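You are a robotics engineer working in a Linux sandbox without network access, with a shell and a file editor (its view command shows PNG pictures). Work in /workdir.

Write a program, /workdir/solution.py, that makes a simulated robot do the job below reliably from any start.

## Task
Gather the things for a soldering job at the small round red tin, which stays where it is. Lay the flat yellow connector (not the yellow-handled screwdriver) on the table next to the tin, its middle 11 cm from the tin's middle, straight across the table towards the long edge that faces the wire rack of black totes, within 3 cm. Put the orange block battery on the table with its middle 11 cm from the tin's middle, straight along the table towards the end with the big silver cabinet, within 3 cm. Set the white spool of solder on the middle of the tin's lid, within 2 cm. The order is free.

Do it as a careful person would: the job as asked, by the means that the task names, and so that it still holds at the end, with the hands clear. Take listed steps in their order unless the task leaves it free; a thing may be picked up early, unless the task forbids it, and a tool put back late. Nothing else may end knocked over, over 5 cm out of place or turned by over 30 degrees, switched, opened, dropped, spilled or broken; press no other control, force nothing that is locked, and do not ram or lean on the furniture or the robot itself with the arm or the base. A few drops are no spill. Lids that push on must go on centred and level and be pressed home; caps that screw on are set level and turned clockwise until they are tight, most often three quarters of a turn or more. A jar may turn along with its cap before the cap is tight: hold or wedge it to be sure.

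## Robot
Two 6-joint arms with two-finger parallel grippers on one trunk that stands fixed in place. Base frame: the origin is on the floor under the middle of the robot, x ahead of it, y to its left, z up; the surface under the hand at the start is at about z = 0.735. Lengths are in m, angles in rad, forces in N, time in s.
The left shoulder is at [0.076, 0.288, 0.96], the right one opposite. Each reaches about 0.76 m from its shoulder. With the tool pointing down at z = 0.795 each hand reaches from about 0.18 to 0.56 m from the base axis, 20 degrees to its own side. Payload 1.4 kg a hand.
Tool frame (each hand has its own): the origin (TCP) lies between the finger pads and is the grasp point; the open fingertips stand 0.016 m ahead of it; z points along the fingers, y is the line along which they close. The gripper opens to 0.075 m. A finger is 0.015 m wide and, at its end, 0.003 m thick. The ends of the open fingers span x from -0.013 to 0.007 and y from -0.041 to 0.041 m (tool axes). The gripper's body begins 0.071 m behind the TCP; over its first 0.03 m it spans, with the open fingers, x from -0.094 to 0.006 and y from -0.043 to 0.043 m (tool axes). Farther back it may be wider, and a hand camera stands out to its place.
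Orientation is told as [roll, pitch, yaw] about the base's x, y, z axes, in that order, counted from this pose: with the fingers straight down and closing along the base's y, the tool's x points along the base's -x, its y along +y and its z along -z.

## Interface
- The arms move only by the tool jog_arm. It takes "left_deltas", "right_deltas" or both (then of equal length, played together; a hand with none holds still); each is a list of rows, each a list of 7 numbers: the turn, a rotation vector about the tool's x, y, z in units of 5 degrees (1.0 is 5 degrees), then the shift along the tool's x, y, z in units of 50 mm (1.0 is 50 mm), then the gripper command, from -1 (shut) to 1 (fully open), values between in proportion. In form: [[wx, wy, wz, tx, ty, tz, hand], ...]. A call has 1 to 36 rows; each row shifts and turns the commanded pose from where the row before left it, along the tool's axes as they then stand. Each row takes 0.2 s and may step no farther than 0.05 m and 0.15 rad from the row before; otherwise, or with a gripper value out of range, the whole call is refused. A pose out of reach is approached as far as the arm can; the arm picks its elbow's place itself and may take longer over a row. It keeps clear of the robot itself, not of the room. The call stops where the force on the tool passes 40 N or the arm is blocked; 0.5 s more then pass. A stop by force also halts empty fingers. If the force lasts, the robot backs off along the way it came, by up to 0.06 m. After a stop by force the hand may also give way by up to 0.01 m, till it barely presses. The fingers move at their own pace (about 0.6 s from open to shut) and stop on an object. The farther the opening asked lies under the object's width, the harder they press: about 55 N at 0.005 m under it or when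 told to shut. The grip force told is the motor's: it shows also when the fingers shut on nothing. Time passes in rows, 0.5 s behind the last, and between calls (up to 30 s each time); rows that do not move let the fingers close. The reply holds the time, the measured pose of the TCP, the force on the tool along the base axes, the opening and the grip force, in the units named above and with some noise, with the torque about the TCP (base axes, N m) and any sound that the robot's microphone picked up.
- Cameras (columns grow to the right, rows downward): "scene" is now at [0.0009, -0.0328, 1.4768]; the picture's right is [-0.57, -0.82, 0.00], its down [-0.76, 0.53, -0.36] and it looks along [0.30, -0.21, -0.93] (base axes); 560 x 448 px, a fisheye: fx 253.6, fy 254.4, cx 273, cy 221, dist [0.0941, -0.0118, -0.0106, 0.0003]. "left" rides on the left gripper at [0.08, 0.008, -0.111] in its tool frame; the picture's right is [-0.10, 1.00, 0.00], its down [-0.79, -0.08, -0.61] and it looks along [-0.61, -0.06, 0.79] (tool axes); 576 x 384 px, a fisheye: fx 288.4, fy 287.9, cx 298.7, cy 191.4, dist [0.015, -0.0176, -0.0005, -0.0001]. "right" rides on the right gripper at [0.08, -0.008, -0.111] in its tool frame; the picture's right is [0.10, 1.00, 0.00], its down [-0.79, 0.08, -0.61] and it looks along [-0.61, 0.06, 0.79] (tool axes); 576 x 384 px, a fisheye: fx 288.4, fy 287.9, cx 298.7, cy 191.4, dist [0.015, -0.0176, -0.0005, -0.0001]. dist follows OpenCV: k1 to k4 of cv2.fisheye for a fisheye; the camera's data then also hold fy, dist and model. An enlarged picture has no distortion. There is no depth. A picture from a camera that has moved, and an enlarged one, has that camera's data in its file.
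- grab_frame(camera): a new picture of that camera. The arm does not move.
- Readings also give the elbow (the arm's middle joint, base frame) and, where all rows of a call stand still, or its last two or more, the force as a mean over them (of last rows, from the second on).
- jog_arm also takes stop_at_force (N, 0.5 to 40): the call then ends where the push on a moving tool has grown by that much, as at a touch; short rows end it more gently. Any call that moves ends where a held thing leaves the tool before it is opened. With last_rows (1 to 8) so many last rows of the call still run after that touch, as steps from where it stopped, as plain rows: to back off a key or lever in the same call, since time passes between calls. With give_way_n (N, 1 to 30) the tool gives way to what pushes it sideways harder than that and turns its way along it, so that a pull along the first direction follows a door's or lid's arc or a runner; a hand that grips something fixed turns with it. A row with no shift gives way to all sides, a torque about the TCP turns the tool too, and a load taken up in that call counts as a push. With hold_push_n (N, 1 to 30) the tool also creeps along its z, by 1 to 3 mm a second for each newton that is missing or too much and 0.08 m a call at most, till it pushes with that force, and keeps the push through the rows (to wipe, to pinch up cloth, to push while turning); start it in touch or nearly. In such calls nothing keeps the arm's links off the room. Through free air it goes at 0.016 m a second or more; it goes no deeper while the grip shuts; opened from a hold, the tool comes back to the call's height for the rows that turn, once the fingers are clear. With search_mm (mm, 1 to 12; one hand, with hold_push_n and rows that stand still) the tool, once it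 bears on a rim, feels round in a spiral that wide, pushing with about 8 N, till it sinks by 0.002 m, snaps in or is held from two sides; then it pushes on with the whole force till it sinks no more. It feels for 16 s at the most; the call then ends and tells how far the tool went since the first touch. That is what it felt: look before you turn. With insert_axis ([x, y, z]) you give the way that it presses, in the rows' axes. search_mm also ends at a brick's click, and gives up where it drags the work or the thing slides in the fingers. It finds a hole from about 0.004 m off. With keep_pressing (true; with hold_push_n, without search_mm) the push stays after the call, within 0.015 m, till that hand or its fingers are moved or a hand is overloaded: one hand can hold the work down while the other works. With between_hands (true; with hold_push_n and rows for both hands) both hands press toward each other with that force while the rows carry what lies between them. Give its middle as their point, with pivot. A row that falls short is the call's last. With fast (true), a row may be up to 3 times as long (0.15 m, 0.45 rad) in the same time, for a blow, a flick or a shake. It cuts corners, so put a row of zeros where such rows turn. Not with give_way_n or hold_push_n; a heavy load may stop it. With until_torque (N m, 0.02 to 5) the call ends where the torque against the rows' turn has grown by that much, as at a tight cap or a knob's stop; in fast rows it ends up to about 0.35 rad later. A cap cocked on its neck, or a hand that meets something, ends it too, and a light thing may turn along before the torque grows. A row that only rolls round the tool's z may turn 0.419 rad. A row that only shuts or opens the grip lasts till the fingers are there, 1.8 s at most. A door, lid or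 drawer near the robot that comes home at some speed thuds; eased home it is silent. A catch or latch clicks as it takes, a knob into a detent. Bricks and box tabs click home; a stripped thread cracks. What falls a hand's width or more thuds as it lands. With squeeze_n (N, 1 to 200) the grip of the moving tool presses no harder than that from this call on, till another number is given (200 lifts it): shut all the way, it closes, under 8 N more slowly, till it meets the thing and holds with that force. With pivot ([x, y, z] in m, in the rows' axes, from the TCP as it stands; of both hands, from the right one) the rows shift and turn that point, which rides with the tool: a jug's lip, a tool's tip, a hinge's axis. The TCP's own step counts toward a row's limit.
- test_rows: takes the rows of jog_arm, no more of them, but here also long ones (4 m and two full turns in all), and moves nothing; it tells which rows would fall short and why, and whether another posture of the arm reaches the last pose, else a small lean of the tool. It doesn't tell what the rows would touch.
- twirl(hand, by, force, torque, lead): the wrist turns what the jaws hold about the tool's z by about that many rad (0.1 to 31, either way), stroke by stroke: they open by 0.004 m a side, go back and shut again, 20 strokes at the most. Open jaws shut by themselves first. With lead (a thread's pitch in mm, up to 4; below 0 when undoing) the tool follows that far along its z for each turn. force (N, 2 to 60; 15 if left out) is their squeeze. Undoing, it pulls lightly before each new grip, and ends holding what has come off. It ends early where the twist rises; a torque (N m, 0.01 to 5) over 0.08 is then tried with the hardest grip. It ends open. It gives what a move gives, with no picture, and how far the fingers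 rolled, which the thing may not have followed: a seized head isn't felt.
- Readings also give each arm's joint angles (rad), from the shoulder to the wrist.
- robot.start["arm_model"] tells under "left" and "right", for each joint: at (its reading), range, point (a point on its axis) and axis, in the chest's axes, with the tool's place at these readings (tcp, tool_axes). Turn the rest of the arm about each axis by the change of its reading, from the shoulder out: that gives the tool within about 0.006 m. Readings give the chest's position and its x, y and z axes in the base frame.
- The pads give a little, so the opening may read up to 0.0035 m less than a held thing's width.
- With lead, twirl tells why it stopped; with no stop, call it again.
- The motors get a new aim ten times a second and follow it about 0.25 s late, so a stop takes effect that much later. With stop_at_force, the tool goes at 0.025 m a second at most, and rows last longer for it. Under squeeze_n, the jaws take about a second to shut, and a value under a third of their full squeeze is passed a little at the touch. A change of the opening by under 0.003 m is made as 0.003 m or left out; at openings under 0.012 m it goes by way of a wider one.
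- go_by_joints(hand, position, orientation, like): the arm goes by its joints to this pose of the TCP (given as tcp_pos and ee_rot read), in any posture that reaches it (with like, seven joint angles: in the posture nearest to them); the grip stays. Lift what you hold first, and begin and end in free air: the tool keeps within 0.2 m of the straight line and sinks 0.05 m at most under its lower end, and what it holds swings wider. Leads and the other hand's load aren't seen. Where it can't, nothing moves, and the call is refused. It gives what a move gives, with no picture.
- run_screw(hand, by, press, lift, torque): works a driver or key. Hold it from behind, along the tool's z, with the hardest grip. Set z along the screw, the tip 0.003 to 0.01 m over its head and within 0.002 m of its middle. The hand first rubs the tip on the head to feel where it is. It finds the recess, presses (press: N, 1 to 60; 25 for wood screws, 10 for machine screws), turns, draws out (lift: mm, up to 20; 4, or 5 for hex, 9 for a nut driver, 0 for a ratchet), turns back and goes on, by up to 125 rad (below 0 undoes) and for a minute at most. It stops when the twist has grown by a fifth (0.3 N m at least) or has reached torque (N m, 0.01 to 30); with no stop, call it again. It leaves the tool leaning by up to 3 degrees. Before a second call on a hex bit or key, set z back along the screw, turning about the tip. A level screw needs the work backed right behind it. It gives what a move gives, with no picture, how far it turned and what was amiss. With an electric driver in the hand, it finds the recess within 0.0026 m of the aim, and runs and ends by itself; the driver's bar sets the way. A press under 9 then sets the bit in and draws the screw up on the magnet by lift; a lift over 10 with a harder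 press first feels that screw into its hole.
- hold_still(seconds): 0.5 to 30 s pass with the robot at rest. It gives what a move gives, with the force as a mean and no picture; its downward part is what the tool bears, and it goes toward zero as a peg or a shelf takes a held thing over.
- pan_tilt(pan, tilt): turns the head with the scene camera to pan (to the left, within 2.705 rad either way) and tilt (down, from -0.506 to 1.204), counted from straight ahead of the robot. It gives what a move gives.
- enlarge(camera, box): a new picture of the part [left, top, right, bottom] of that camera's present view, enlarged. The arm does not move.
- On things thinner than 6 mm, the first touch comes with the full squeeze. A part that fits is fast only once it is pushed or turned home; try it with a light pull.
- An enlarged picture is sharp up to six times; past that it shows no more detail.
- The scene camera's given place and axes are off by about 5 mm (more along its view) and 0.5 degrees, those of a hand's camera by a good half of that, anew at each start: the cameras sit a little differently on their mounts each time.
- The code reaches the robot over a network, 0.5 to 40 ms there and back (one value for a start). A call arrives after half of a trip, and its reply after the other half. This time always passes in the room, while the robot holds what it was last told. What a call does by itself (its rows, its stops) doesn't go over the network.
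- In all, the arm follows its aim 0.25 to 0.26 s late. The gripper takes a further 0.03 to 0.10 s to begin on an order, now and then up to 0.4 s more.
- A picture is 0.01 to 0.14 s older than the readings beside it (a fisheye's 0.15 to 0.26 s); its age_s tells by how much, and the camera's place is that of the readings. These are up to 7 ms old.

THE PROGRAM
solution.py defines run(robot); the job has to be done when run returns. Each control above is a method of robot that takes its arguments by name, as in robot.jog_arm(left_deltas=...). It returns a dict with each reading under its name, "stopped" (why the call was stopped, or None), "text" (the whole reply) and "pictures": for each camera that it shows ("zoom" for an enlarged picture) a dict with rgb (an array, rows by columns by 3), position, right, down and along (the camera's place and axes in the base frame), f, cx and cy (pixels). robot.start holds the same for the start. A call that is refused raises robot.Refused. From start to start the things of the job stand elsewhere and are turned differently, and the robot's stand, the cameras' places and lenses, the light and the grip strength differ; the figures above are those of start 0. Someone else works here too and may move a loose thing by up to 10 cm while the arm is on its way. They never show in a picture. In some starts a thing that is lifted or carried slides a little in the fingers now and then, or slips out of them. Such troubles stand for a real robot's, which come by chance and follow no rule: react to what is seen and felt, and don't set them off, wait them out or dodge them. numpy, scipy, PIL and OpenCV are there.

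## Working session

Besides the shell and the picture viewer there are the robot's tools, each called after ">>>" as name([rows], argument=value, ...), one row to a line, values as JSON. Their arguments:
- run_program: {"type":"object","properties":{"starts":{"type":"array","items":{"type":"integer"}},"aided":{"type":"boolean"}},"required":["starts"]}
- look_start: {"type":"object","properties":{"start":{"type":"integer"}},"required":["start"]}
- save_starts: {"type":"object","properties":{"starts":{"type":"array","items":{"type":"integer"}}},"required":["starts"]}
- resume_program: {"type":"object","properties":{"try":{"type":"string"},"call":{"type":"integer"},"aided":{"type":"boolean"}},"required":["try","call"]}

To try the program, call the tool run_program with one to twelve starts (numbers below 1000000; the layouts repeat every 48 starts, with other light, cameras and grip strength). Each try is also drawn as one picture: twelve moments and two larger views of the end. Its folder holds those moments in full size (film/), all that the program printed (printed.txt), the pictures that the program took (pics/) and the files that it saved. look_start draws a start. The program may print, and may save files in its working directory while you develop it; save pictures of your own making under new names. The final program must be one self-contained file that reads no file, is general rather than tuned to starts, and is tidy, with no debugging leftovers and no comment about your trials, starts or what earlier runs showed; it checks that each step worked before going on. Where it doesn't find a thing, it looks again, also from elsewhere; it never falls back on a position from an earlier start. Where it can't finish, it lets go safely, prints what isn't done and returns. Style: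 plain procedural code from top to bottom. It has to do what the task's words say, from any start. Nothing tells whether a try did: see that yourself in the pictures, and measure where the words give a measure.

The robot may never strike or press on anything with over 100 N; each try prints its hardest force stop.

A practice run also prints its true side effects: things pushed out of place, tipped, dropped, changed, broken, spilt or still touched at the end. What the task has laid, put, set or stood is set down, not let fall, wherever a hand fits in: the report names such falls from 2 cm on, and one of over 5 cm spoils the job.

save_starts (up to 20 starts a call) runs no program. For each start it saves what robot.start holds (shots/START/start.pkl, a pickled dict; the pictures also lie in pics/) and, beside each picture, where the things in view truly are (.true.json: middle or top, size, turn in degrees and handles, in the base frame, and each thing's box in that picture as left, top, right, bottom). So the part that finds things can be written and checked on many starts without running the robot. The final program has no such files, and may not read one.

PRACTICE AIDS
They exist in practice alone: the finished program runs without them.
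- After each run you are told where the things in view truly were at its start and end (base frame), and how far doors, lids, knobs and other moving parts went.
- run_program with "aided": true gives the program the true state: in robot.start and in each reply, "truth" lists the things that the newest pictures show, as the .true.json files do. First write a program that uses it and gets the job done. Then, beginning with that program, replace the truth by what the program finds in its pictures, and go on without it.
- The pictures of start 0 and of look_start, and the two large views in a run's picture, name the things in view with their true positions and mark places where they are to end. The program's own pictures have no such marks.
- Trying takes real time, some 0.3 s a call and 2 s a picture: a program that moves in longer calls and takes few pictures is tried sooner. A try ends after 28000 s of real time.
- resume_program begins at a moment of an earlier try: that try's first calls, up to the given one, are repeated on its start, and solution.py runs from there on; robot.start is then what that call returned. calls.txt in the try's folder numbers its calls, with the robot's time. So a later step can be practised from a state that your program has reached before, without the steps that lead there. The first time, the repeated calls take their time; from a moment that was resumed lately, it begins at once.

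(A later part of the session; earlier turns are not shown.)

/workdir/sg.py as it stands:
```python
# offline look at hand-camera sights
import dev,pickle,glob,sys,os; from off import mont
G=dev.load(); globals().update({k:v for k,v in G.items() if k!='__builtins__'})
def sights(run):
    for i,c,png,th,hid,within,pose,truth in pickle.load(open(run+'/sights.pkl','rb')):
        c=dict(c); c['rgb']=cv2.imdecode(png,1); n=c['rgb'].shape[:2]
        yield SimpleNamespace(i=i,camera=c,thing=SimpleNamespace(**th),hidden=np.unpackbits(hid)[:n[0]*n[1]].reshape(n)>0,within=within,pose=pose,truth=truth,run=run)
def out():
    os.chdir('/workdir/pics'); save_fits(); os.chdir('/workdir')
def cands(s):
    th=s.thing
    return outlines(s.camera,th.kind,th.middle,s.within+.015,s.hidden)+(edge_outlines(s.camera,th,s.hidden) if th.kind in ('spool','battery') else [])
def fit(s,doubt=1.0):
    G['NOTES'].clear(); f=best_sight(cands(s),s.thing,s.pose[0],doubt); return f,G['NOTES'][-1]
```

>>> run_program(starts=[191,165,150,124])

```text
start 191: the program ran to its end; ended at 572 s after 353 calls; force stops 0; side effects: none; picture: runs/038_start191/film.png
truly, at the start (base frame, m): thermocouple connector middle [0.765, 0.118, 0.746], turned -104.0 degrees; work table top [0.59, -0.1, 0.735], turned -90.0 degrees; block battery middle [0.504, 0.082, 0.759], turned 8.0 degrees; solder spool middle [0.213, -0.099, 0.75], turned 116.0 degrees; flux tin lid middle [0.41, 0.0, 0.788], turned -90.0 degrees; flux tin middle [0.41, 0.0, 0.763], turned -90.0 degrees; motor connector middle [0.525, -0.214, 0.745], turned -90.0 degrees; rubber grommet middle [0.379, 0.375, 0.738], turned -90.0 degrees; splice connector middle [0.325, 0.42, 0.74], turned -70.0 degrees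; data plug middle [0.526, 0.335, 0.739], turned -90.0 degrees; power adapter middle [0.606, 0.152, 0.749], turned 60.0 degrees; usb cable middle [0.461, 0.425, 0.737]; stepper motor middle [0.63, 0.045, 0.764], turned -80.0 degrees; usb plug middle [0.658, 0.21, 0.738], turned -80.0 degrees
truly, at the end (base frame, m): thermocouple connector middle [0.785, 0.12, 0.746], turned -67.0 degrees; work table top [0.59, -0.1, 0.735], turned -90.0 degrees; block battery middle [0.403, -0.109, 0.759], turned -64.0 degrees; solder spool middle [0.411, 0.002, 0.81], turned 158.0 degrees; flux tin lid middle [0.41, 0.0, 0.788], turned -91.0 degrees
truly, parts that move: carton lid turns from 0 (shut) to 150 (open) degrees: -0 at the start, -0 to -0 on the way, -0 at the end; laptop lid turns from 0 (shut) to 135 (open) degrees: 107 at the start, 107 to 107 on the way, 107 at the end
Setback: there is no room to grip the connector.
Setback: the connector is not in the fingers.
Stopped: there is no safe way to move the connector.
Not done: connector.

start 165: the program ran to its end; ended at 343 s after 230 calls; force stops 0; side effects: none; picture: runs/038_start165/film.png
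truly, at the start (base frame, m): thermocouple connector middle [0.763, 0.088, 0.746], turned -104.0 degrees; work table top [0.59, -0.15, 0.735], turned -90.0 degrees; block battery middle [0.468, 0.024, 0.759], turned -160.0 degrees; solder spool middle [0.355, -0.245, 0.75], turned -107.0 degrees; flux tin lid middle [0.41, -0.05, 0.788], turned -90.0 degrees; flux tin middle [0.41, -0.05, 0.763], turned -90.0 degrees; motor connector middle [0.525, -0.264, 0.745], turned -90.0 degrees; rubber grommet middle [0.379, 0.325, 0.738], turned -90.0 degrees; splice connector middle [0.325, 0.37, 0.74], turned -70.0 degrees; data plug middle [0.526, 0.285, 0.739], turned -90.0 degrees; power adapter middle [0.606, 0.102, 0.749], turned 60.0 degrees; screwdriver middle [0.639, -0.353, 0.747], turned -160.0 degrees; usb cable middle [0.461, 0.375, 0.737]; blower rotor middle [0.225, 0.492, 1.144], turned to 0.0 degrees (shut 0.0, open 360.0); stepper motor middle [0.63, -0.005, 0.764], turned -80.0 degrees
truly, at the end (base frame, m): thermocouple connector middle [0.521, -0.047, 0.746], turned -152.0 degrees; work table top [0.59, -0.15, 0.735], turned -90.0 degrees; block battery middle [0.408, -0.16, 0.759], turned -162.0 degrees; solder spool middle [0.413, -0.044, 0.81], turned -108.0 degrees; flux tin lid middle [0.41, -0.05, 0.788], turned -90.0 degrees
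truly, parts that move: blower rotor turns from 0 (shut) to 360 (open) degrees: 0 at the start, 0 to 0 on the way, 0 at the end; carton lid turns from 0 (shut) to 150 (open) degrees: -0 at the start, -0 to -0 on the way, -0 at the end; laptop lid turns from 0 (shut) to 135 (open) degrees: 107 at the start, 107 to 107 on the way, 107 at the end
The connector, the battery and the spool are in place.

start 150: the program ran to its end; ended at 954 s after 625 calls; force stops 0; side effects: none; picture: runs/038_start150/film.png
truly, at the start (base frame, m): thermocouple connector middle [0.713, -0.055, 0.746], turned -104.0 degrees; work table top [0.59, -0.2, 0.735], turned -90.0 degrees; block battery middle [0.372, 0.074, 0.759], turned 117.0 degrees; solder spool middle [0.214, -0.178, 0.75], turned 102.0 degrees; flux tin lid middle [0.41, -0.1, 0.788], turned -90.0 degrees; flux tin middle [0.41, -0.1, 0.763], turned -90.0 degrees; motor connector middle [0.525, -0.314, 0.745], turned -90.0 degrees; rubber grommet middle [0.379, 0.275, 0.738], turned -90.0 degrees; splice connector middle [0.325, 0.32, 0.74], turned -70.0 degrees; data plug middle [0.526, 0.235, 0.739], turned -90.0 degrees; power adapter middle [0.606, 0.052, 0.749], turned 60.0 degrees; usb cable middle [0.461, 0.325, 0.737]; stepper motor middle [0.63, -0.055, 0.764], turned -80.0 degrees; screwdriver middle [0.639, -0.403, 0.747], turned -160.0 degrees; usb plug middle [0.658, 0.11, 0.738], turned -80.0 degrees; laptop lid middle [0.408, 0.467, 0.871], turned to 107.0 degrees (shut 0.0, open 135.0)
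truly, at the end (base frame, m): thermocouple connector middle [0.744, -0.066, 0.746], turned -127.0 degrees; work table top [0.59, -0.2, 0.735], turned -90.0 degrees; block battery middle [0.413, -0.21, 0.759], turned 120.0 degrees; solder spool middle [0.405, -0.099, 0.81], turned 94.0 degrees; flux tin lid middle [0.405, -0.102, 0.788], turned -91.0 degrees; blower rotor middle [0.225, 0.442, 1.144], turned to 0.0 degrees (shut 0.0, open 360.0)
truly, parts that move: laptop lid turns from 0 (shut) to 135 (open) degrees: 107 at the start, 107 to 107 on the way, 107 at the end; blower rotor turns from 0 (shut) to 360 (open) degrees: 0 at the start, 0 to 0 on the way, 0 at the end; carton lid turns from 0 (shut) to 150 (open) degrees: -0 at the start, -0 to -0 on the way, -0 at the end
Setback: the right hand did not follow.
Setback: the connector is not in the fingers.
Setback: the connector is not in the fingers.
Setback: the connector is not where it was.
Setback: the connector is not in the fingers.
Setback: stopped in row 5 (right hand): the arm was blocked; the commanded pose is now the measured one.
Setback: the connector is not in the fingers.
Setback: the connector is not in the fingers.
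Setback: the right hand did not follow.
Setback: stopped in row 1 (right hand): the held thing left the tool; the commanded pose is now the measured one.
Stopped: there is no safe way to move the connector.
Not done: connector.

start 124: the program ran to its end; ended at 347 s after 222 calls; force stops 0; side effects: none; picture: runs/038_start124/film.png
truly, at the start (base frame, m): thermocouple connector middle [0.712, -0.041, 0.746], turned -104.0 degrees; work table top [0.59, -0.2, 0.735], turned -90.0 degrees; block battery middle [0.494, 0.051, 0.759], turned 32.0 degrees; solder spool middle [0.274, -0.194, 0.75], turned 74.0 degrees; flux tin lid middle [0.41, -0.1, 0.788], turned -90.0 degrees; flux tin middle [0.41, -0.1, 0.763], turned -90.0 degrees; rubber grommet middle [0.379, 0.275, 0.738], turned -90.0 degrees; splice connector middle [0.325, 0.32, 0.74], turned -70.0 degrees; data plug middle [0.526, 0.235, 0.739], turned -90.0 degrees; motor connector middle [0.525, -0.314, 0.745], turned -90.0 degrees; power adapter middle [0.606, 0.052, 0.749], turned 60.0 degrees; usb cable middle [0.461, 0.325, 0.737]; stepper motor middle [0.63, -0.055, 0.764], turned -80.0 degrees; usb plug middle [0.658, 0.11, 0.738], turned -80.0 degrees
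truly, at the end (base frame, m): thermocouple connector middle [0.526, -0.099, 0.746], turned -26.0 degrees; work table top [0.59, -0.2, 0.735], turned -90.0 degrees; block battery middle [0.413, -0.21, 0.759], turned 31.0 degrees; solder spool middle [0.414, -0.101, 0.81], turned 65.0 degrees; flux tin lid middle [0.41, -0.1, 0.788], turned -90.0 degrees; blower rotor middle [0.225, 0.442, 1.144], turned to 0.0 degrees (shut 0.0, open 360.0)
truly, parts that move: blower rotor turns from 0 (shut) to 360 (open) degrees: 0 at the start, 0 to 0 on the way, 0 at the end; laptop lid turns from 0 (shut) to 135 (open) degrees: 107 at the start, 107 to 107 on the way, 107 at the end; carton lid turns from 0 (shut) to 150 (open) degrees: -0 at the start, -0 to -0 on the way, -0 at the end
The connector, the battery and the spool are in place.
```

```bash
cd /workdir && cat nt.sh; ./nt.sh 038_start191 | cut -c1-260 | head -90
```

```text
#!/bin/bash
# brief notes of a run
grep -v "   ease\|   down\|park lead\|warp\|  error\|  off \|saw tin 0 \|find scene.* \(1.0\|0.9[0-9]*\)$\|  hold " runs/$1/notes.txt | cut -c1-200
[20] rack 179.8 [np.int64(0), np.int64(5545)]
[40] plan connector left cost 9.8 (place 2.4) [732.2 154.5 755.3] head -32 tilt 51 bank 10 pad [-27.8   9.    8. ] open 72 gaps [10.4 39.8 15.2] spare 9 -> [511.8  46.4 765.6] head -78 tilt 43 bank 10
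[40] plan battery left cost 0.9 (place 0.1) [503.2 103.  766.1] head -76 tilt 21 bank 0 pad [0. 0. 2.] open 54 gaps [70.4 53.7 82.7] spare 76 -> [407.7 -91.8 766.1] head -70 tilt 21 bank 0
[43]   saw battery (0.99, 'colour', array([-0.7,  5.2,  5.3,  1.7, -4.5,  0.3,  0.7, -1.3, -2.7]))
[44]   saw tin (0.98, 'colour', array([-3.2,  9.7,  5.3,  0.6, -4.8, -1.4,  0. ,  0. ,  0. ]))
[44]   both 0.97 [-4.   7.5  6.8  1.4 -5.  -1.4 -2.3 -1.  -4.5]
[44] plan battery left cost 1.1 (place 0.1) [501.4 102.1 766.1] head -81 tilt 21 bank 0 pad [0. 0. 2.] open 54 gaps [71.7 52.2 82.7] spare 52 -> [408.8 -91.5 766.1] head -80 tilt 21 bank 0
[48]   saw battery (1.0, 'colour', array([ 0.4, -0.8, -2.7,  0.3, -0.1, -0. ,  0.1,  0.2,  0.1]))
[49]   saw tin (1.0, 'colour', array([-0.2,  0.1, -2. ,  0. , -0.3, -0.1,  0. ,  0. ,  0. ]))
[49]   both 1.0 [ 0.2 -0.2 -2.2  0.  -0.2 -0.2 -0.1 -0.1 -0.2]
[56]   saw battery (1.0, 'colour', array([ 1. ,  0.8, -0.9,  1.2,  0. ,  0.1, -0.2, -0.2, -0.5]))
[60]   grip 0.0251 59.5
[63]   held at [499.3  99.7 789.9] yaw 8   0.95
[63]   placing 0.09 [408.2 -94.3 765.5] head -80 tilt 22 bank -0
[65]   unseen tin hidden
[67]   held at [409.7 -96.1 851.6] yaw 10   0.99
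[67]   placing 0.07 [408.  -94.3 765. ] head -80 tilt 21 bank -0
[80]   touch [ 0.7 -0.3  8. ]
[91] find scene battery [ 414.  -135.5  743.5] yaw 100 LYING 0.82
[104] plan connector left cost 7.5 (place 0.9) [736.6 151.9 755.3] head -32 tilt 51 bank 10 pad [-23.2   7.5   8. ] open 69 gaps [12.5 41.8 15.2] spare 4 -> [513.6  42.8 760.1] head -78 tilt 47 bank 1
[104] plan battery right cost 5.6 (place 1.8) [ 408.5 -120.   758. ] head -70 tilt 42 bank 0 pad [ 1.5 12.   8.7] open 57 gaps [16.2 51.2 40.7] spare 105 -> [ 407.3 -111.2  776.4] head -90 tilt -45 ba
[108]   saw battery (0.63, 'edges', array([ 5.6,  7.3, -3.4,  0.8,  1.6,  0.6, -2.4, -0.9,  1.3]))
[108]   saw battery (0.63, 'edges', array([ 5.6,  7.3, -3.4,  0.8,  1.6,  0.6, -2.4, -0.9,  1.3]))
[108] plan battery right cost 5.4 (place 1.7) [ 405.8 -121.   758. ] head -69 tilt 42 bank -0 pad [ 1.5 12.   8.7] open 57 gaps [22.  49.4 40.7] spare 120 -> [ 407.3 -111.2  776.4] head -90 tilt -45 b
[112]   saw battery (0.75, 'edges', array([-1.8, -0.4, -2.9, -0.3, -0.5, -0.1,  0.4,  0.1, -0.3]))
[112]   saw battery (0.75, 'edges', array([-1.8, -0.4, -2.9, -0.3, -0.5, -0.1,  0.4,  0.1, -0.3]))
[116]   saw battery (0.74, 'edges', array([-2.9,  3.4,  2.7, -0.5,  0.1,  0.1,  0.6, -0.7, -0.7]))
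[116]   saw battery (0.74, 'edges', array([-2.9,  3.4,  2.7, -0.5,  0.1,  0.1,  0.6, -0.7, -0.7]))
[118]   grip 0.025 59.2
[121]   held at [ 401.5 -137.9  778.2] yaw 105 LYING  0.51
[121]   placing 2.84 [ 413.  -105.7  770.9] head -94 tilt -47 bank 6
[125]   saw tin (0.96, 'colour', array([-3.8,  0.2,  5. ,  1. , -4.8,  0.7,  0. ,  0. ,  0. ]))
[127]   held at [405.1 -92.9 872.8] yaw -179   0.58
[127]   placing 0.96 [ 413.  -109.1  777.3] head -94 tilt -44 bank 11
[138]   touch [-0.   1.5  7. ]
[149] find scene battery [421.8 -61.6 743.5] yaw 90 LYING 0.88
[162] plan connector left cost 8.2 (place 0.9) [736.6 151.9 755.3] head -32 tilt 51 bank 10 pad [-23.2   7.5   8. ] open 69 gaps [ 8.6 41.8 15.2] spare 4 -> [513.6  42.8 760.1] head -78 tilt 47 bank 1
[162] plan battery left cost 9.3 (place 3.3) [421.9 -44.7 758.8] head -90 tilt 36 bank -0 pad [-0.  12.   9.6] open 54 gaps [ 7.6  6.3 55.9] spare 106 -> [ 396.8 -102.4  777.1] head -160 tilt -51 bank
[165]   saw connector (0.98, 'colour', array([-4.2,  7.8,  8.7,  2.4, -3.7,  0.8,  0.9, -0.1,  1.9]))
[165] plan connector None
[165] SETBACK there is no room to grip the connector
[174] find scene battery [421.5 -61.1 743.5] yaw 90 LYING 0.88
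[187] plan connector left cost 9.9 (place 0.8) [732.4 154.7 754.9] head -32 tilt 54 bank 0 pad [-27.8   9.    8. ] open 72 gaps [14.7 40.1  7.6] spare 7 -> [506.6  45.7 760.2] head -68 tilt 50 bank 0
[187] plan battery left cost 9.6 (place 3.3) [421.6 -44.1 758.8] head -90 tilt 36 bank 0 pad [-0.  12.   9.6] open 54 gaps [ 7.6  5.8 55.9] spare 107 -> [ 396.3 -102.6  777.1] head -160 tilt -51 bank 
[191]   saw battery (0.59, 'edges', array([ 2.9, -1.5,  3.1, -0.7, -1.7, -0. , -1.1,  0.2,  1.9]))
[191]   saw battery (0.81, 'edges', array([ 0.5,  5.3,  1.2, -2.1, -2.4, -0.2, -1.6, -1.4,  1.7]))
[192]   saw tin (0.98, 'colour', array([-2.5,  5.8,  8.3, -0.7, -5.5,  0.1,  0. ,  0. ,  0. ]))
[192]   both 0.71 [-2.6  6.2  8.5 -0.9 -5.5 -0.5  1.8 -2.8  1.8]
[192] plan battery left cost 9.1 (place 3.4) [422.8 -47.  758.8] head -88 tilt 36 bank -0 pad [ 0.  12.   9.6] open 54 gaps [ 7.6  7.2 55.9] spare 83 -> [ 396.3 -102.6  777.1] head -160 tilt -51 bank 
[196]   saw battery (0.66, 'colour', array([ 0.5, -0.8, -2.4,  0.1, -0. ,  0.1, -0.1,  0.1, -0.2]))
[196]   saw battery (1.0, 'colour', array([ 0.4, -1.2, -2.9,  0. ,  0.1,  0. , -0.4,  0.2, -0.2]))
[197]   saw tin (1.0, 'colour', array([ 0.4, -1.6, -2.8,  0.2,  0. , -0. ,  0. ,  0. ,  0. ]))
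[197]   both 1.0 [ 0.4 -1.6 -2.8  0.2  0.  -0.  -0.4  0.1 -0.3]
[201]   saw battery
[201]   unseen battery hidden
[202]   grip 0.0248 59.1
[205]   held at [416.4 -58.9 764.7] yaw 91 LYING  0.4
[205]   placing 3.26 [ 395.8 -102.7  778.6] head -160 tilt -51 bank 0
[209]   saw tin (0.96, 'colour', array([ -7.5, -12.1,   6.5,   0.4,   2. ,   1. ,   0. ,   0. ,   0. ]))
[211]   held at [ 402.3 -108.6  887. ] yaw 112   0.98
[211]   placing 2.07 [ 396.7 -104.7  777.3] head -151 tilt -51 bank 0
[223]   touch [-0.5  1.7  5.3]
[247] plan connector left cost 10.3 (place 0.8) [736.3 156.5 755.3] head -38 tilt 51 bank 10 pad [-24.9  11.1   8. ] open 75 gaps [27.6 35.3 15.2] spare 3 -> [510.4  45.4 760.3] head -74 tilt 47 bank 
[250]   saw connector (0.98, 'colour', array([-4. ,  8.8,  8.8,  2. , -3.5,  0.9,  0.8, -1.4,  2. ]))
[250] plan connector left cost 15.0 (place 0.9) [732.7 152.1 754.9] head -30 tilt 54 bank 10 pad [-27.8   9.    8. ] open 72 gaps [ 6.9 38.1  6.9] spare 2 -> [512.4  48.1 760.1] head -78 tilt 50 bank 
[253]   saw connector (0.84, 'colour', array([ 0.3, -1. , -0.1,  0.4, -0.2, -0.1, -0.3, -0.6, -0.3]))
[253]   saw connector (0.84, 'colour', array([ 0.3, -1. , -0.1,  0.4, -0.2, -0.1, -0.3, -0.6, -0.3]))
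[257]   saw connector (0.97, 'colour', array([-3.5,  1.9,  2.6,  0.4,  0.4,  0.1,  0.7, -0.4, -0.2]))
[262]   saw connector (0.75, 'colour', array([-9.5,  3.8, -1. , -0. , -1.4, -0.2,  1.9, -0.8,  0.4]))
[262]   saw connector (0.75, 'colour', array([ 1.4, -3.8,  0.6,  0.3, -0.1,  0.4, -0.4,  0.7, -3. ]))
[267]   grip 0.0 45.1
[267] SETBACK the connector is not in the fingers
[289] plan connector None
[289] plan connector None
[289] plan spool left cost 2.6 (place 1.0) [213.2 -88.3 756.5] head 20 tilt -33 bank 0 pad [ 0.  0. -2.] open 75 gaps [30.4 55.7 29.9] spare 81 -> [410.8  13.2 815.5] head 51 tilt -33 bank 0
[293]   saw spool (1.0, 'colour', array([-1.6, -1.6, -3. , -0.6, -1.6,  0.1,  0.5,  0.3,  0.1]))
[294]   saw tin (0.16, 'colour', array([ 0.8, -4.1,  4.3, -1.7, -3.1, -1.6,  0. ,  0. ,  0. ]))
[294]   saw tin (0.16, 'colour', array([ 0.8, -4.1,  4.3, -1.7, -3.1, -1.6,  0. ,  0. ,  0. ]))
[294] plan spool left cost 3.1 (place 1.2) [213.7 -88.  756.5] head 20 tilt -33 bank 0 pad [-0. -0. -2.] open 75 gaps [30.9 55.1 29.9] spare 76 -> [410.7  13.2 815.5] head 61 tilt -33 bank 0
[298]   saw spool (1.0, 'colour', array([-4.3,  0.9, -1.2, -0.1, -0.4, -0.1,  0.8, -0. , -0. ]))
[304]   saw spool (1.0, 'colour', array([-0.7,  2.1,  0. , -0.2, -0.7, -0.1,  0.2, -0.5,  0.2]))
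[306]   grip 0.0554 58.4
[309]   held at [215.8 -85.5 772.8] yaw -0   0.97
[309]   placing 1.27 [410.8  11.5 816.4] head 60 tilt -31 bank -1
[312]   saw tin
[312]   unseen tin hidden
[314]   held at [407.3  14.2 843.1] yaw 40   0.98
[314]   placing 0.9 [410.4  11.8 816.2] head 60 tilt -31 bank -1
[331]   touch [ 1.8 -1.7 -0.7]
[354] plan connector None
```

```bash
cd /workdir && ./nt.sh 038_start150 | cut -c1-260 | grep -v "saw\|  off\|both" | head -150
```

```text
[20] rack 0.0 [np.int64(5116), np.int64(0)]
[30] find scene connector [715.5 -55.3 746. ] yaw -14  0.81
[42] plan connector right cost 7.5 (place 0.9) [707.6 -56.  755.3] head 4 tilt 51 bank 10 pad [0. 0. 8.] open 54 gaps [ 9.6 17.5 12.5] spare 6 -> [ 521.2 -102.6  758.5] head 18 tilt 47 bank 10
[42] plan battery right cost 0.8 (place 0.0) [375.3  70.5 767. ] head 27 tilt 12 bank 0 pad [0. 0. 2.] open 54 gaps [99.7 95.5 87.3] spare 53 -> [ 413.4 -212.7  767. ] head 30 tilt 12 bank 0
[47] plan battery right cost 0.8 (place 0.0) [375.8  71.1 766.7] head 27 tilt 15 bank 0 pad [0. 0. 2.] open 54 gaps [95.8 94.8 85.9] spare 42 -> [ 413.2 -212.9  766.7] head 30 tilt 15 bank 0
[63]   grip 0.0251 56.0
[66]   held at [378.6  64.8 784.5] yaw -62   0.91
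[66]   placing 0.04 [ 411.9 -209.9  766.4] head 29 tilt 15 bank -0
[71]   held at [ 421.4 -222.4  849.2] yaw -61   0.98
[71]   placing 0.04 [ 411.6 -209.8  767. ] head 29 tilt 15 bank -0
[87]   touch [-0.2  0.8 -1.1]
[111] plan connector right cost 7.7 (place 0.9) [707.7 -55.9 755.3] head 4 tilt 51 bank 10 pad [0. 0. 8.] open 54 gaps [ 9.5 16.4 12.5] spare 6 -> [ 521.3 -102.6  758.5] head 18 tilt 47 bank 10
[114] plan connector right cost 15.1 (place 1.4) [703.3 -57.3 754.9] head 5 tilt 54 bank 10 pad [-4.6 -1.5  8. ] open 57 gaps [ 3.8 10.4  4.2] spare 3 -> [ 523.8 -111.6  758.4] head 68 tilt 50 bank 10
[127]   unseen connector hidden
[128] STOP right None [-12.3  -4.5   6.3] [-23.4 -10.1 -50.4]
[129] SETBACK the right hand did not follow
[130] STOP right stopped in row 8 (right hand): the arm was blocked; the commanded pose is now the measured one [-9.2 -4.1 -1.4] [ 5.2  2.8 22. ]
[152] plan connector right cost 7.5 (place 1.6) [680.8 -50.9 756.1] head -8 tilt 45 bank 10 pad [-26.8  -2.8   8. ] open 60 gaps [14.5 16.7 27.7] spare 6 -> [ 520.5 -133.2  761. ] head 76 tilt 41 bank
[155] plan connector right cost 11.6 (place 2.3) [677.8 -57.2 755.3] head 0 tilt 51 bank 10 pad [-30.3  -6.4   8. ] open 67 gaps [10.9 23.9 12.5] spare 8 -> [ 516.9 -136.6  760.6] head 72 tilt 47 bank
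[179]   unseen connector hidden
[180]   grip 0.0 42.9
[180] SETBACK the connector is not in the fingers
[181] STOP right stopped in row 8 (right hand): the arm was blocked (hand on something outside); the commanded pose is now the measured one [-8.6 -3.1  0. ] [ 1.  -0.5 14. ]
[203] plan connector right cost 8.4 (place 1.6) [681.2 -50.9 756.1] head -8 tilt 45 bank 10 pad [-26.8  -2.8   8. ] open 60 gaps [16.  20.8 27.7] spare 5 -> [512.6 -69.9 761. ] head -64 tilt 41 bank 1
[206] plan connector right cost 14.2 (place 2.9) [680.1 -60.8 755.3] head 6 tilt 51 bank 10 pad [-27.8  -9.    8. ] open 72 gaps [10.2 32.5 12.5] spare 8 -> [ 515.2 -134.1  760.5] head 68 tilt 47 bank
[221]   unseen connector hidden
[222]   grip 0.0 43.3
[222] SETBACK the connector is not in the fingers
[223] STOP right stopped in row 8 (right hand): the arm was blocked (hand on something outside); the commanded pose is now the measured one [-5.4 -2.2  0.4] [-0.8 -1.  12.3]
[245] plan connector right cost 9.4 (place 1.9) [681.1 -46.8 755.7] head -14 tilt 48 bank 10 pad [-27.8  -0.    8. ] open 54 gaps [15.3 26.5 20.1] spare 7 -> [510.1 -70.2 760.6] head -60 tilt 44 bank 
[248] plan connector right cost 16.9 (place 2.4) [677.7 -51.7 755.3] head -6 tilt 51 bank 10 pad [-32.1  -3.4   8. ] open 50 gaps [ 6.8 28.1 12.5] spare 2 -> [510.2 -64.9 760.6] head -64 tilt 47 bank 
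[261]   unseen connector in sight
[263]   unseen connector in sight
[263] SETBACK the connector is not where it was
[264] STOP right stopped in row 8 (right hand): the arm was blocked; the commanded pose is now the measured one [-12.5  -5.6   0. ] [-2.2 -3.8 -4.5]
[286] plan connector right cost 10.9 (place 1.9) [680.8 -47.  755.7] head -14 tilt 48 bank 10 pad [-27.7   0.    8. ] open 54 gaps [15.6 21.8 20.1] spare 7 -> [510.  -70.3 760.6] head -60 tilt 44 bank
[286] plan spool right cost 2.4 (place 0.7) [ 223.5 -178.2  756.5] head -60 tilt -36 bank 0 pad [ 0.  0. -2.] open 75 gaps [41.7 51.3 23.7] spare 280 -> [ 418.5 -100.9  815.5] head -61 tilt -36 bank 0
[290] plan spool right cost 2.7 (place 0.8) [ 221.9 -178.6  756.6] head -50 tilt -30 bank 0 pad [ 0.  0. -2.] open 75 gaps [31.1 52.2 36. ] spare 251 -> [ 418.1 -100.2  815.6] head -61 tilt -30 bank 0
[301]   grip 0.0551 56.0
[304]   held at [ 228.2 -175.2  783.7] yaw 1   0.84
[304]   placing 1.27 [ 423.9 -105.7  816.6] head -71 tilt -32 bank -1
[307]   unseen tin hidden
[309]   held at [ 416.7 -105.2  850.7] yaw -19   0.99
[309]   placing 1.21 [ 423.9 -105.2  818.2] head -72 tilt -29 bank -0
[329]   touch [ 1.6  1.7 -8.9]
[352] plan connector right cost 11.6 (place 2.7) [680.9 -47.1 755.7] head -14 tilt 48 bank 10 pad [-27.8  -0.    8. ] open 54 gaps [18.3 20.6 20.1] spare 7 -> [ 529.2 -134.1  765.5] head 90 tilt 40 ba
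[355] plan connector right cost 19.4 (place 4.3) [676.9 -51.8 755.3] head -6 tilt 51 bank 10 pad [-32.1  -3.4   8. ] open 61 gaps [12.  24.  12.5] spare 3 -> [ 526.6 -138.7  765.8] head 86 tilt 43 ban
[373]   unseen connector in sight
[375]   unseen connector hidden
[377]   grip 0.0 42.8
[377] SETBACK the connector is not in the fingers
[378] STOP right stopped in row 8 (right hand): the arm was blocked (hand on something outside); the commanded pose is now the measured one [-13.   -6.3   1.5] [ -8.8  -1.6 -17.4]
[399] plan connector right cost 15.2 (place 3.9) [682.7 -43.7 755.3] head -20 tilt 51 bank 10 pad [-26.8   2.8   8. ] open 49 gaps [18.4 24.5 12.5] spare 3 -> [ 531.4 -133.2  765.1] head 94 tilt 43 ba
[403] plan connector right cost 21.8 (place 7.7) [682.7 -63.5 755.3] head 12 tilt 51 bank 0 pad [-24.9 -11.1   8. ] open 75 gaps [10.6 39.7 16.1] spare 2 -> [ 496.2 -102.4  772.7] head 4 tilt 37 bank 
[420] STOP right stopped in row 5 (right hand): the arm was blocked; the commanded pose is now the measured one [-5.5 -3.   1.7] [ 4.6 -2.   7.7]
[421] SETBACK stopped in row 5 (right hand): the arm was blocked; the commanded pose is now the measured one
[422] STOP right stopped in row 8 (right hand): the arm was blocked (hand on something outside); the commanded pose is now the measured one [-10.7  -4.9  -1. ] [ -9.9  -5.4 -18.6]
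[443] plan connector right cost 19.4 (place 5.8) [675.6 -45.2 751.9] head -14 tilt 54 bank 0 pad [-33.3   0.    5. ] open 43 gaps [16.3 26.3  4.6] spare 6 -> [501.8 -68.9 757.3] head -50 tilt 50 bank 
[447] plan connector right cost 29.2 (place 7.6) [691.7 -62.3 754.9] head 12 tilt 54 bank 10 pad [-16.6  -7.4   8. ] open 69 gaps [ 2.1 54.4  4.2] spare 7 -> [ 505.8 -106.9  769.9] head 14 tilt 40 ban
[474]   grip 0.0 43.1
[474] SETBACK the connector is not in the fingers
[475] STOP right stopped in row 8 (right hand): the arm was blocked; the commanded pose is now the measured one [-13.7  -5.6   1.3] [-3.2  0.9 -6.1]
[496] plan connector right cost 21.8 (place 8.5) [680.9 -47.1 755.7] head -14 tilt 48 bank 10 pad [-27.8  -0.    8. ] open 43 gaps [ 9.5 43.7 20.1] spare 7 -> [496.  -96.2 772.5] head -10 tilt 34 bank
[499] plan connector right cost 33.1 (place 7.8) [682.7 -64.5 755.3] head 12 tilt 51 bank 10 pad [-24.9 -11.1   8. ] open 75 gaps [ 0.9 52.3 12.5] spare 7 -> [ 496.3 -104.   772.4] head 4 tilt 37 bank
[516]   grip 0.0 43.3
[516] SETBACK the connector is not in the fingers
[517] STOP right stopped in row 8 (right hand): the arm was blocked; the commanded pose is now the measured one [-13.8  -5.4   0.2] [ -8.5  -0.4 -18.8]
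[538] plan connector right cost 21.7 (place 8.3) [680.9 -47.  755.7] head -14 tilt 48 bank 10 pad [-27.8  -0.    8. ] open 54 gaps [10.1 43.3 20.1] spare 7 -> [496.  -96.2 772.5] head -10 tilt 34 bank
[541] plan connector right cost 32.6 (place 7.8) [682.8 -64.9 755.3] head 12 tilt 51 bank 10 pad [-24.9 -11.1   8. ] open 75 gaps [ 3.2 53.6 12.5] spare 5 -> [ 496.3 -104.   772.4] head 4 tilt 37 bank
[553] STOP right None [ 6.8  2.5 -5.7] [15.2  5.7 33.3]
[554] SETBACK the right hand did not follow
[556] STOP right stopped in row 14 (right hand): the arm was blocked; the commanded pose is now the measured one [-2.6 -0.8 -4.8] [ 2.3  2.6 20.6]
[578] plan connector right cost 22.5 (place 8.3) [680.9 -47.  755.7] head -14 tilt 48 bank 10 pad [-27.7  -0.    8. ] open 54 gaps [10.3 45.3 20.1] spare 7 -> [496.  -96.2 772.5] head -10 tilt 34 bank
[581] plan connector right cost 37.7 (place 9.4) [682.6 -64.  751.9] head 12 tilt 54 bank 0 pad [-24.9 -11.1   5. ] open 75 gaps [ 0.9 39.3  4.6] spare 11 -> [495.5 -96.7 769.4] head -6 tilt 40 bank 0
[603]   grip 0.0108 0.0
[604] STOP right stopped in row 1 (right hand): the held thing left the tool; the commanded pose is now the measured one [ 1.7  0.7 -0.9] [-0.1 -1.4 41.8]
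[605] SETBACK stopped in row 1 (right hand): the held thing left the tool; the commanded pose is now the measured one
[626] plan connector None
[626] plan connector None
[626] plan connector None
[626] plan connector None
[626] STOPPED there is no safe way to move the connector
```

View /workdir/runs/038_start150/film.png

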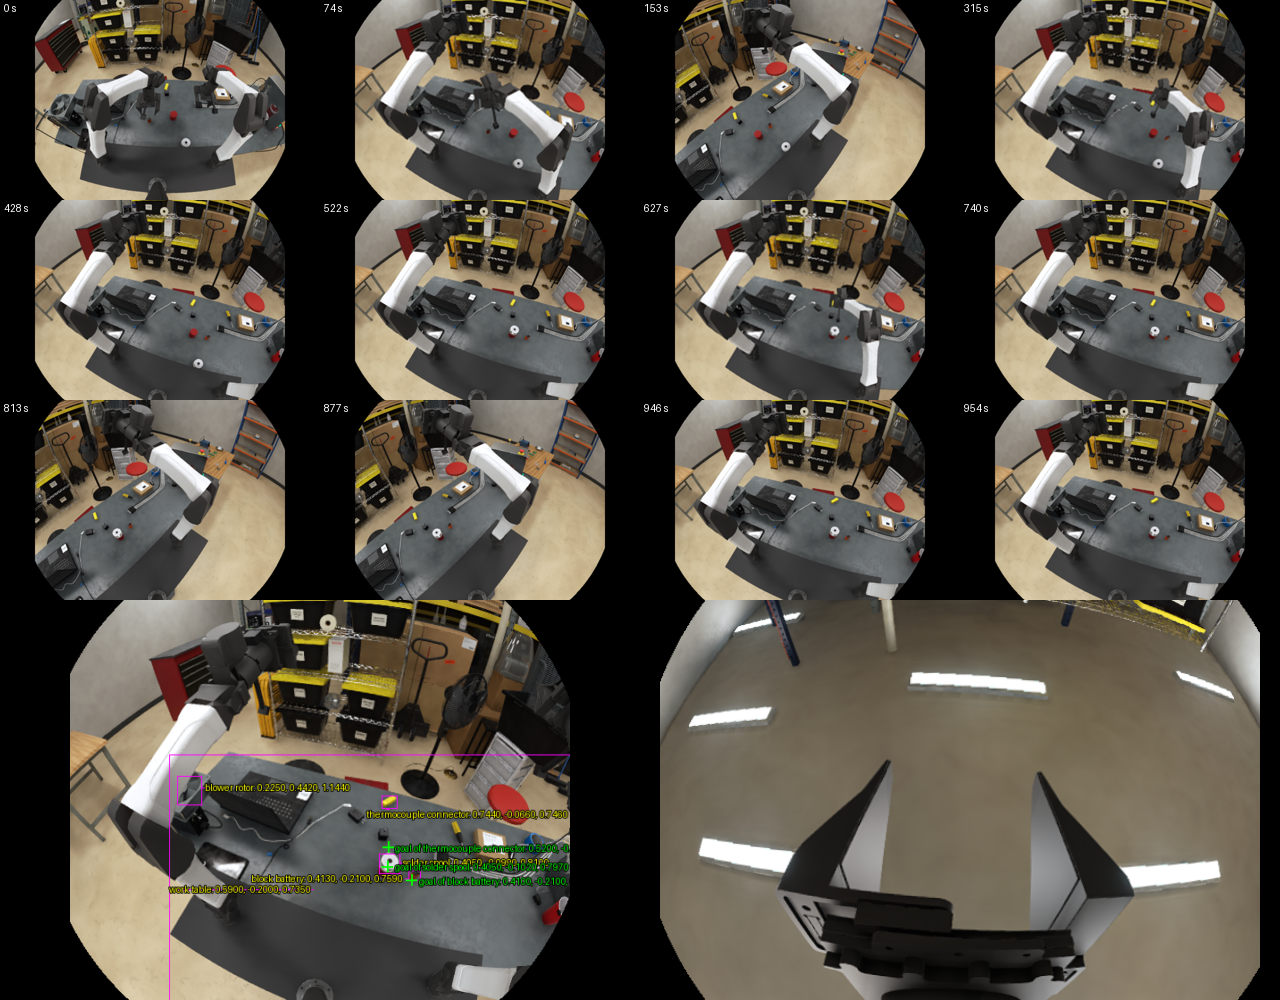

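```bash
cd /workdir && awk '/^\[11[1-9]\]|^\[12[0-9]\]|^\[130\]/' runs/038_start150/notes.txt | cut -c1-230; ls runs/038_start150 runs/038_start150/film | head -40
```

```text
[111] warp [ 1.  -0.  21.   0.   1.  15.7 -0.  -0.   1. ]
[111] plan connector right cost 7.7 (place 0.9) [707.7 -55.9 755.3] head 4 tilt 51 bank 10 pad [0. 0. 8.] open 54 gaps [ 9.5 16.4 12.5] spare 6 -> [ 521.3 -102.6  758.5] head 18 tilt 47 bank 10
[114]   saw connector (0.63, 'colour', array([-2.9,  4.7, 16.9,  3. , -3.7,  0.7,  0.6, -1. ,  0.9]))
[114]   saw connector (0.61, 'colour', array([-5.5,  6.4, 14.2,  2.1, -4.9,  0.9,  1.1, -1.3,  1.7]))
[114]   error [-2.9  4.7 16.9] [ 3.  -3.7  0.7]
[114] plan connector right cost 15.1 (place 1.4) [703.3 -57.3 754.9] head 5 tilt 54 bank 10 pad [-4.6 -1.5  8. ] open 57 gaps [ 3.8 10.4  4.2] spare 3 -> [ 523.8 -111.6  758.4] head 68 tilt 50 bank 10
[115]    ease [-50.5  -8.6  89.8] [0.5 8.8 0.8] lead [-0.1 -0.9 -4.7] [-0.4 -0.6  1. ] 
[116]    ease [-0.8  1.4  3. ] [ 0.6  0.1 -0.2] lead [-0.1 -2.7 -8. ] [-2.9 -0.3  1. ] 
[118]   saw connector (0.59, 'colour', array([-2.1, -0.1,  1.3,  0.3,  0.1, -0.3,  0.5,  0.1,  1.7]))
[118]   saw connector (0.58, 'colour', array([-2.1, -0.1,  1.3,  0.3,  0.1, -0.3,  0.5,  0.1,  1.7]))
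[118]   error [-5.   4.6 18.2] [ 3.3 -3.6  0.4]
[118]    ease [-26.3  -2.8  30.8] [-0.3  5.6 -2.1] lead [-0.1 -2.6 -8. ] [-2.5 -0.6  1.4] 
[119]    ease [-0.5 -0.4  2.8] [-0.6  0.1 -0.5] lead [-0.2 -2.4 -7.8] [3.3 2.  0.7] 
[119]    ease [-18.2  -4.6  18.6] [-1.5  3.8 -0.5] lead [-0.2 -2.4 -7.8] [3.3 2.  0.7] 
[120]    ease [ -4.8  -2.7 -17.9] [-0.4  1.1  0.1] lead [ 4.5  0.1 12.9] [10.7  4.7 -4. ] 
[121]    ease [4.3 1.  3.7] [ 0.4 -1.1 -0. ] lead [-3.  -2.7 -2.4] [ 8.5  2.9 -1.5] 
[122]    ease [-0.1 -0.7  7.1] [ 0.2 -0.3 -0.1] lead [-3.  -2.1 -9.4] [-12.9  -4.    2.8] 
[123]    ease [5.8 2.  1.2] [ 0.8 -1.8 -0.1] lead [ -9.2  -4.3 -10. ] [ 7.8  2.6 -1.4] 
[124]    ease [-4.1 -1.9  2.2] [-0.6  1.2  0.1] lead [ -4.4  -2.2 -11.7] [-11.2  -3.1   2.8] 
[125]    ease [ 0.2 -0.2 -1.5] [-0.2  0.2 -0. ] lead [ -5.   -2.2 -10.3] [2.9 0.4 0.1] 
[127]   saw connector
[127]   unseen connector hidden
[127]    ease [ 4.5  2.1 -2.6] [ 0.4 -1.1  0.1] lead [-9.3 -4.5 -9.2] [ 5.6  2.  -1.8] 
[128] STOP right None [-12.3  -4.5   6.3] [-23.4 -10.1 -50.4]
[129] SETBACK the right hand did not follow
[130] STOP right stopped in row 8 (right hand): the arm was blocked; the commanded pose is now the measured one [-9.2 -4.1 -1.4] [ 5.2  2.8 22. ]
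runs/038_start150:
calls.txt
dbg_01_edge.jpg
dbg_02_bare.jpg
dbg_03_heights.jpg
dbg_04_bare.jpg
dbg_05_heights.jpg
dbg_06_bare.jpg
dbg_07_heights.jpg
dbg_08_bare.jpg
dbg_09_heights.jpg
dbg_10_bare.jpg
dbg_11_heights.jpg
dbg_12_bare.jpg
dbg_13_heights.jpg
dbg_14_bare.jpg
dbg_15_heights.jpg
dbg_16_bare.jpg
dbg_17_heights.jpg
dbg_18_bare.jpg
dbg_19_heights.jpg
dbg_20_bare.jpg
dbg_21_heights.jpg
dbg_22_bare.jpg
dbg_23_heights.jpg
dbg_24_bare.jpg
dbg_25_heights.jpg
dbg_26_bare.jpg
dbg_27_heights.jpg
film
film.png
fits.jpg
log.pkl
notes.txt
pics
printed.txt
sights.pkl
solution.py

runs/038_start150/film:
```

```bash
cd /workdir && cat raw.py lg.py; cat src/z_dev.py | head -140
```

```text
# python raw.py run:i,i,... : raw sights with expected outline (magenta) and hidden (blue)
from sg import *
ims=[]
for a in sys.argv[1:]:
    run,ids=a.split(':'); ids=[int(i) for i in ids.split(',')]
    for s in sights('runs/'+run):
        if s.i in ids:
            im=s.camera['rgb'].copy(); 
            e=s.hidden&~grown(s.hidden,-2); im[e]=(0,0,255)
            for part in shape_of(s.thing):
                cv2.polylines(im,[cv2.convexHull(to_pixels(s.camera,part).round().astype(np.int32))],True,(255,0,255),1)
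            im=cv2.resize(im,(420,420),interpolation=cv2.INTER_AREA); cv2.putText(im,f'{run[-2:]}:{s.i}',(5,20),0,.6,(255,255,0),2); ims.append(im)
n=min(4,len(ims)); o=np.zeros((420*((len(ims)+n-1)//n),420*n,3),np.uint8)
for k,im in enumerate(ims): o[k//n*420:k//n*420+420,k%n*420:k%n*420+420]=im
cv2.imwrite('pics/a.jpg',o[...,::-1])
import pickle,numpy as np,sys
np.set_printoptions(precision=3,suppress=True,linewidth=200)
run,hand,a,b=sys.argv[1],sys.argv[2],int(sys.argv[3]),int(sys.argv[4])
L=pickle.load(open(f'runs/{run}/log.pkl','rb'))
for i in range(a,b+1):
    n,k,r=L[i]
    if hand+'_tcp_pos' not in r: continue
    kk=' '.join(f"{a}={len(b) if a.endswith('deltas') else np.round(b,3) if isinstance(b,list) else b}" for a,b in k.items() if a!='like')
    print(i,n,kk[:90],'|',r['t'],r[hand+'_tcp_pos'],r[hand+'_ee_rot'],r[hand+'_joint angles'],r[hand+'_force'],r[hand+'_grip_width'],(r.get('stopped') or '')[:50])


# ---- development only
import pickle, time, traceback
np.set_printoptions(precision=1, suppress=True, linewidth=200)
NAME = {'tin': 'flux tin lid', 'spool': 'solder spool', 'battery': 'block battery', 'connector': 'thermocouple connector'}
TRUTH = {}
NOTES = []
VERBOSE = 0
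SHOWN = [0]
LOG = []


def say(*a, level=0):
    line = f"[{len(LOG)}] " + ' '.join(str(np.array(x) if isinstance(x, list) and x and isinstance(x[0], float) else x) for x in a)
    NOTES.append(line)
    if level <= VERBOSE - 1:
        print(line)


def describe(cell, thing):
    o = f"{thing.middle * 1000} yaw {bearing_of(thing.axes[:, 0] if upright(thing) else thing.axes[:, 2]) / DEGREE:.0f} {'' if upright(thing) else 'LYING'}"
    t = TRUTH.get(NAME[thing.kind])
    if t:
        o += f" err {(thing.middle - t['centre'])[:2] * 1000} trueyaw {t['yaw']}"
    return o


def show(name, rgb, *masks):
    im = rgb.copy()
    for m, c in zip(masks, [(255, 0, 255), (0, 0, 255), (0, 255, 0)]):
        im[m] = 0.5 * im[m] + 0.5 * np.array(c)
    SHOWN[0] += 1
    cv2.imwrite(f'dbg_{SHOWN[0]:02d}_{name}.jpg', im[..., ::-1])


def show_heights(h):
    im = cv2.applyColorMap(np.clip(h / 0.08 * 255, 0, 255).astype(np.uint8), cv2.COLORMAP_TURBO)[::-1, ::-1, ::-1]
    show('heights', cv2.resize(im, None, fx=3, fy=3, interpolation=cv2.INTER_NEAREST))


UNITS = np.array([1000] * 3 + [1 / DEGREE] * 3 + [1000, 1000, 1 / DEGREE])
FITS = []


def tell_pose(pose):
    p, R = pose
    head = np.arctan2(-R[0, 1], R[1, 1]); z = turned('z', -head) @ R[:, 2]
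    return f"{p * 1000} head {head / DEGREE:.0f} tilt {np.arctan2(z[0], np.hypot(z[1], z[2])) / DEGREE:.0f} bank {np.arcsin(R[2, 1]) / DEGREE:.0f}"


def tell_plan(cell, thing, plan):
    pose = pose_on(thing, plan.hold); h = plan.hand
    g = [gaps(cell, carried(pose, pts), [thing.kind]) for pts in (hand_points(h), both_fingers(plan.opening))]
    low = carried(pose, hand_points(h))[:, 2].min() - TABLE
    pad = (pose[0] + pose[1] @ PAD - thing.middle) @ thing.axes
    return (f"{h} cost {plan.cost:.1f} (place {plan.note[0]:.1f}) {tell_pose(pose)} pad {pad * 1000} open {plan.opening * 1000:.0f} gaps {np.array(g + [low]) * 1000}"
            f" spare {joints_for(h, *as_read(cell, h, pose))[1] * 1000:.0f} -> {tell_pose(plan.note[1])}")


def true_height(thing):
    t = TRUTH.get(NAME[thing.kind])
    return f"dz {(thing.middle[2] - t['centre'][2]) * 1000:.1f} tilt {np.arccos(min(1, abs(thing.axes[2, 2]))) / DEGREE:.0f} truetilt {t.get('tilt')}" if t else ''


def draw_fit(sights):
    for ol, th in sights:
        sc = match(ol, th); key = (len(LOG), th.kind)
        if FITS and FITS[-1][0] == key:
            if FITS[-1][1] >= sc:
                continue
            FITS.pop()
        im = ol.camera['rgb'].copy(); im[ol.hidden] = im[ol.hidden] * .7 + np.array([0, 0, 70])
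        for part in shape_of(th):
            cv2.polylines(im, [cv2.convexHull(to_pixels(ol.camera, part).round().astype(np.int32))], True, (255, 0, 255), 1)
        for p in to_pixels(ol.camera, ol.camera['position'] + ol.rim):
            cv2.circle(im, tuple(map(int, p.round())), 2, (0, 255, 0), -1)
        im = cv2.resize(im, (320, 320), interpolation=cv2.INTER_AREA)
        cv2.putText(im, f'{len(LOG)} {sc:.2f}', (5, 20), 0, .6, (255, 255, 0), 2)
        FITS.append((key, sc, im))


SIGHTS = []


def keep_sight(camera, thing, hidden, within, pose):
    c = {k: v for k, v in camera.items() if k != 'rgb'}
    SIGHTS.append((len(LOG), c, cv2.imencode('.png', camera['rgb'])[1], vars(thing).copy(), np.packbits(hidden), within, pose, dict(TRUTH)))


def save_fits():
    pickle.dump(SIGHTS, open('sights.pkl', 'wb'))
    if FITS:
        o = np.zeros((320 * ((len(FITS) + 5) // 6), 320 * 6, 3), np.uint8)
        for k, f in enumerate(FITS):
            o[k // 6 * 320:k // 6 * 320 + 320, k % 6 * 320:k % 6 * 320 + 320] = f[2]
        cv2.imwrite('fits.jpg', o[..., ::-1])


class Log:
    def __init__(s, robot):
        s.r = robot; s.start = robot.start; s.Refused = robot.Refused
        s.keep('start', {}, robot.start)

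    def keep(s, n, k, r):
        for t in r.get('truth', []) or []:
            TRUTH[t['name']] = t
        r = dict(r); r['pictures'] = {c: {a: b for a, b in p.items() if a != 'rgb'} for c, p in (r.get('pictures') or {}).items()}
        LOG.append((n, k, r))

    def __getattr__(s, n):
        f = getattr(s.r, n)

        def g(**k):
            r = f(**k); s.keep(n, k, r)
            return r
        return g


plain_run = globals().get('run')


def run(robot):
    try:
        plain_run(Log(robot))
    except Exception:
        NOTES.append(traceback.format_exc()); print(traceback.format_exc()[-900:])
    finally:
        save_fits()
        pickle.dump(LOG, open('log.pkl', 'wb'))
        open('notes.txt', 'w').write('\n'.join(NOTES) + '\n')


def truths():
    return ' '.join(f"{k[:4]} {np.array(TRUTH[n]['centre']) * 1000} {TRUTH[n]['yaw']}" for k, n in NAME.items() if n in TRUTH and k in ('connector', 'spool'))
```

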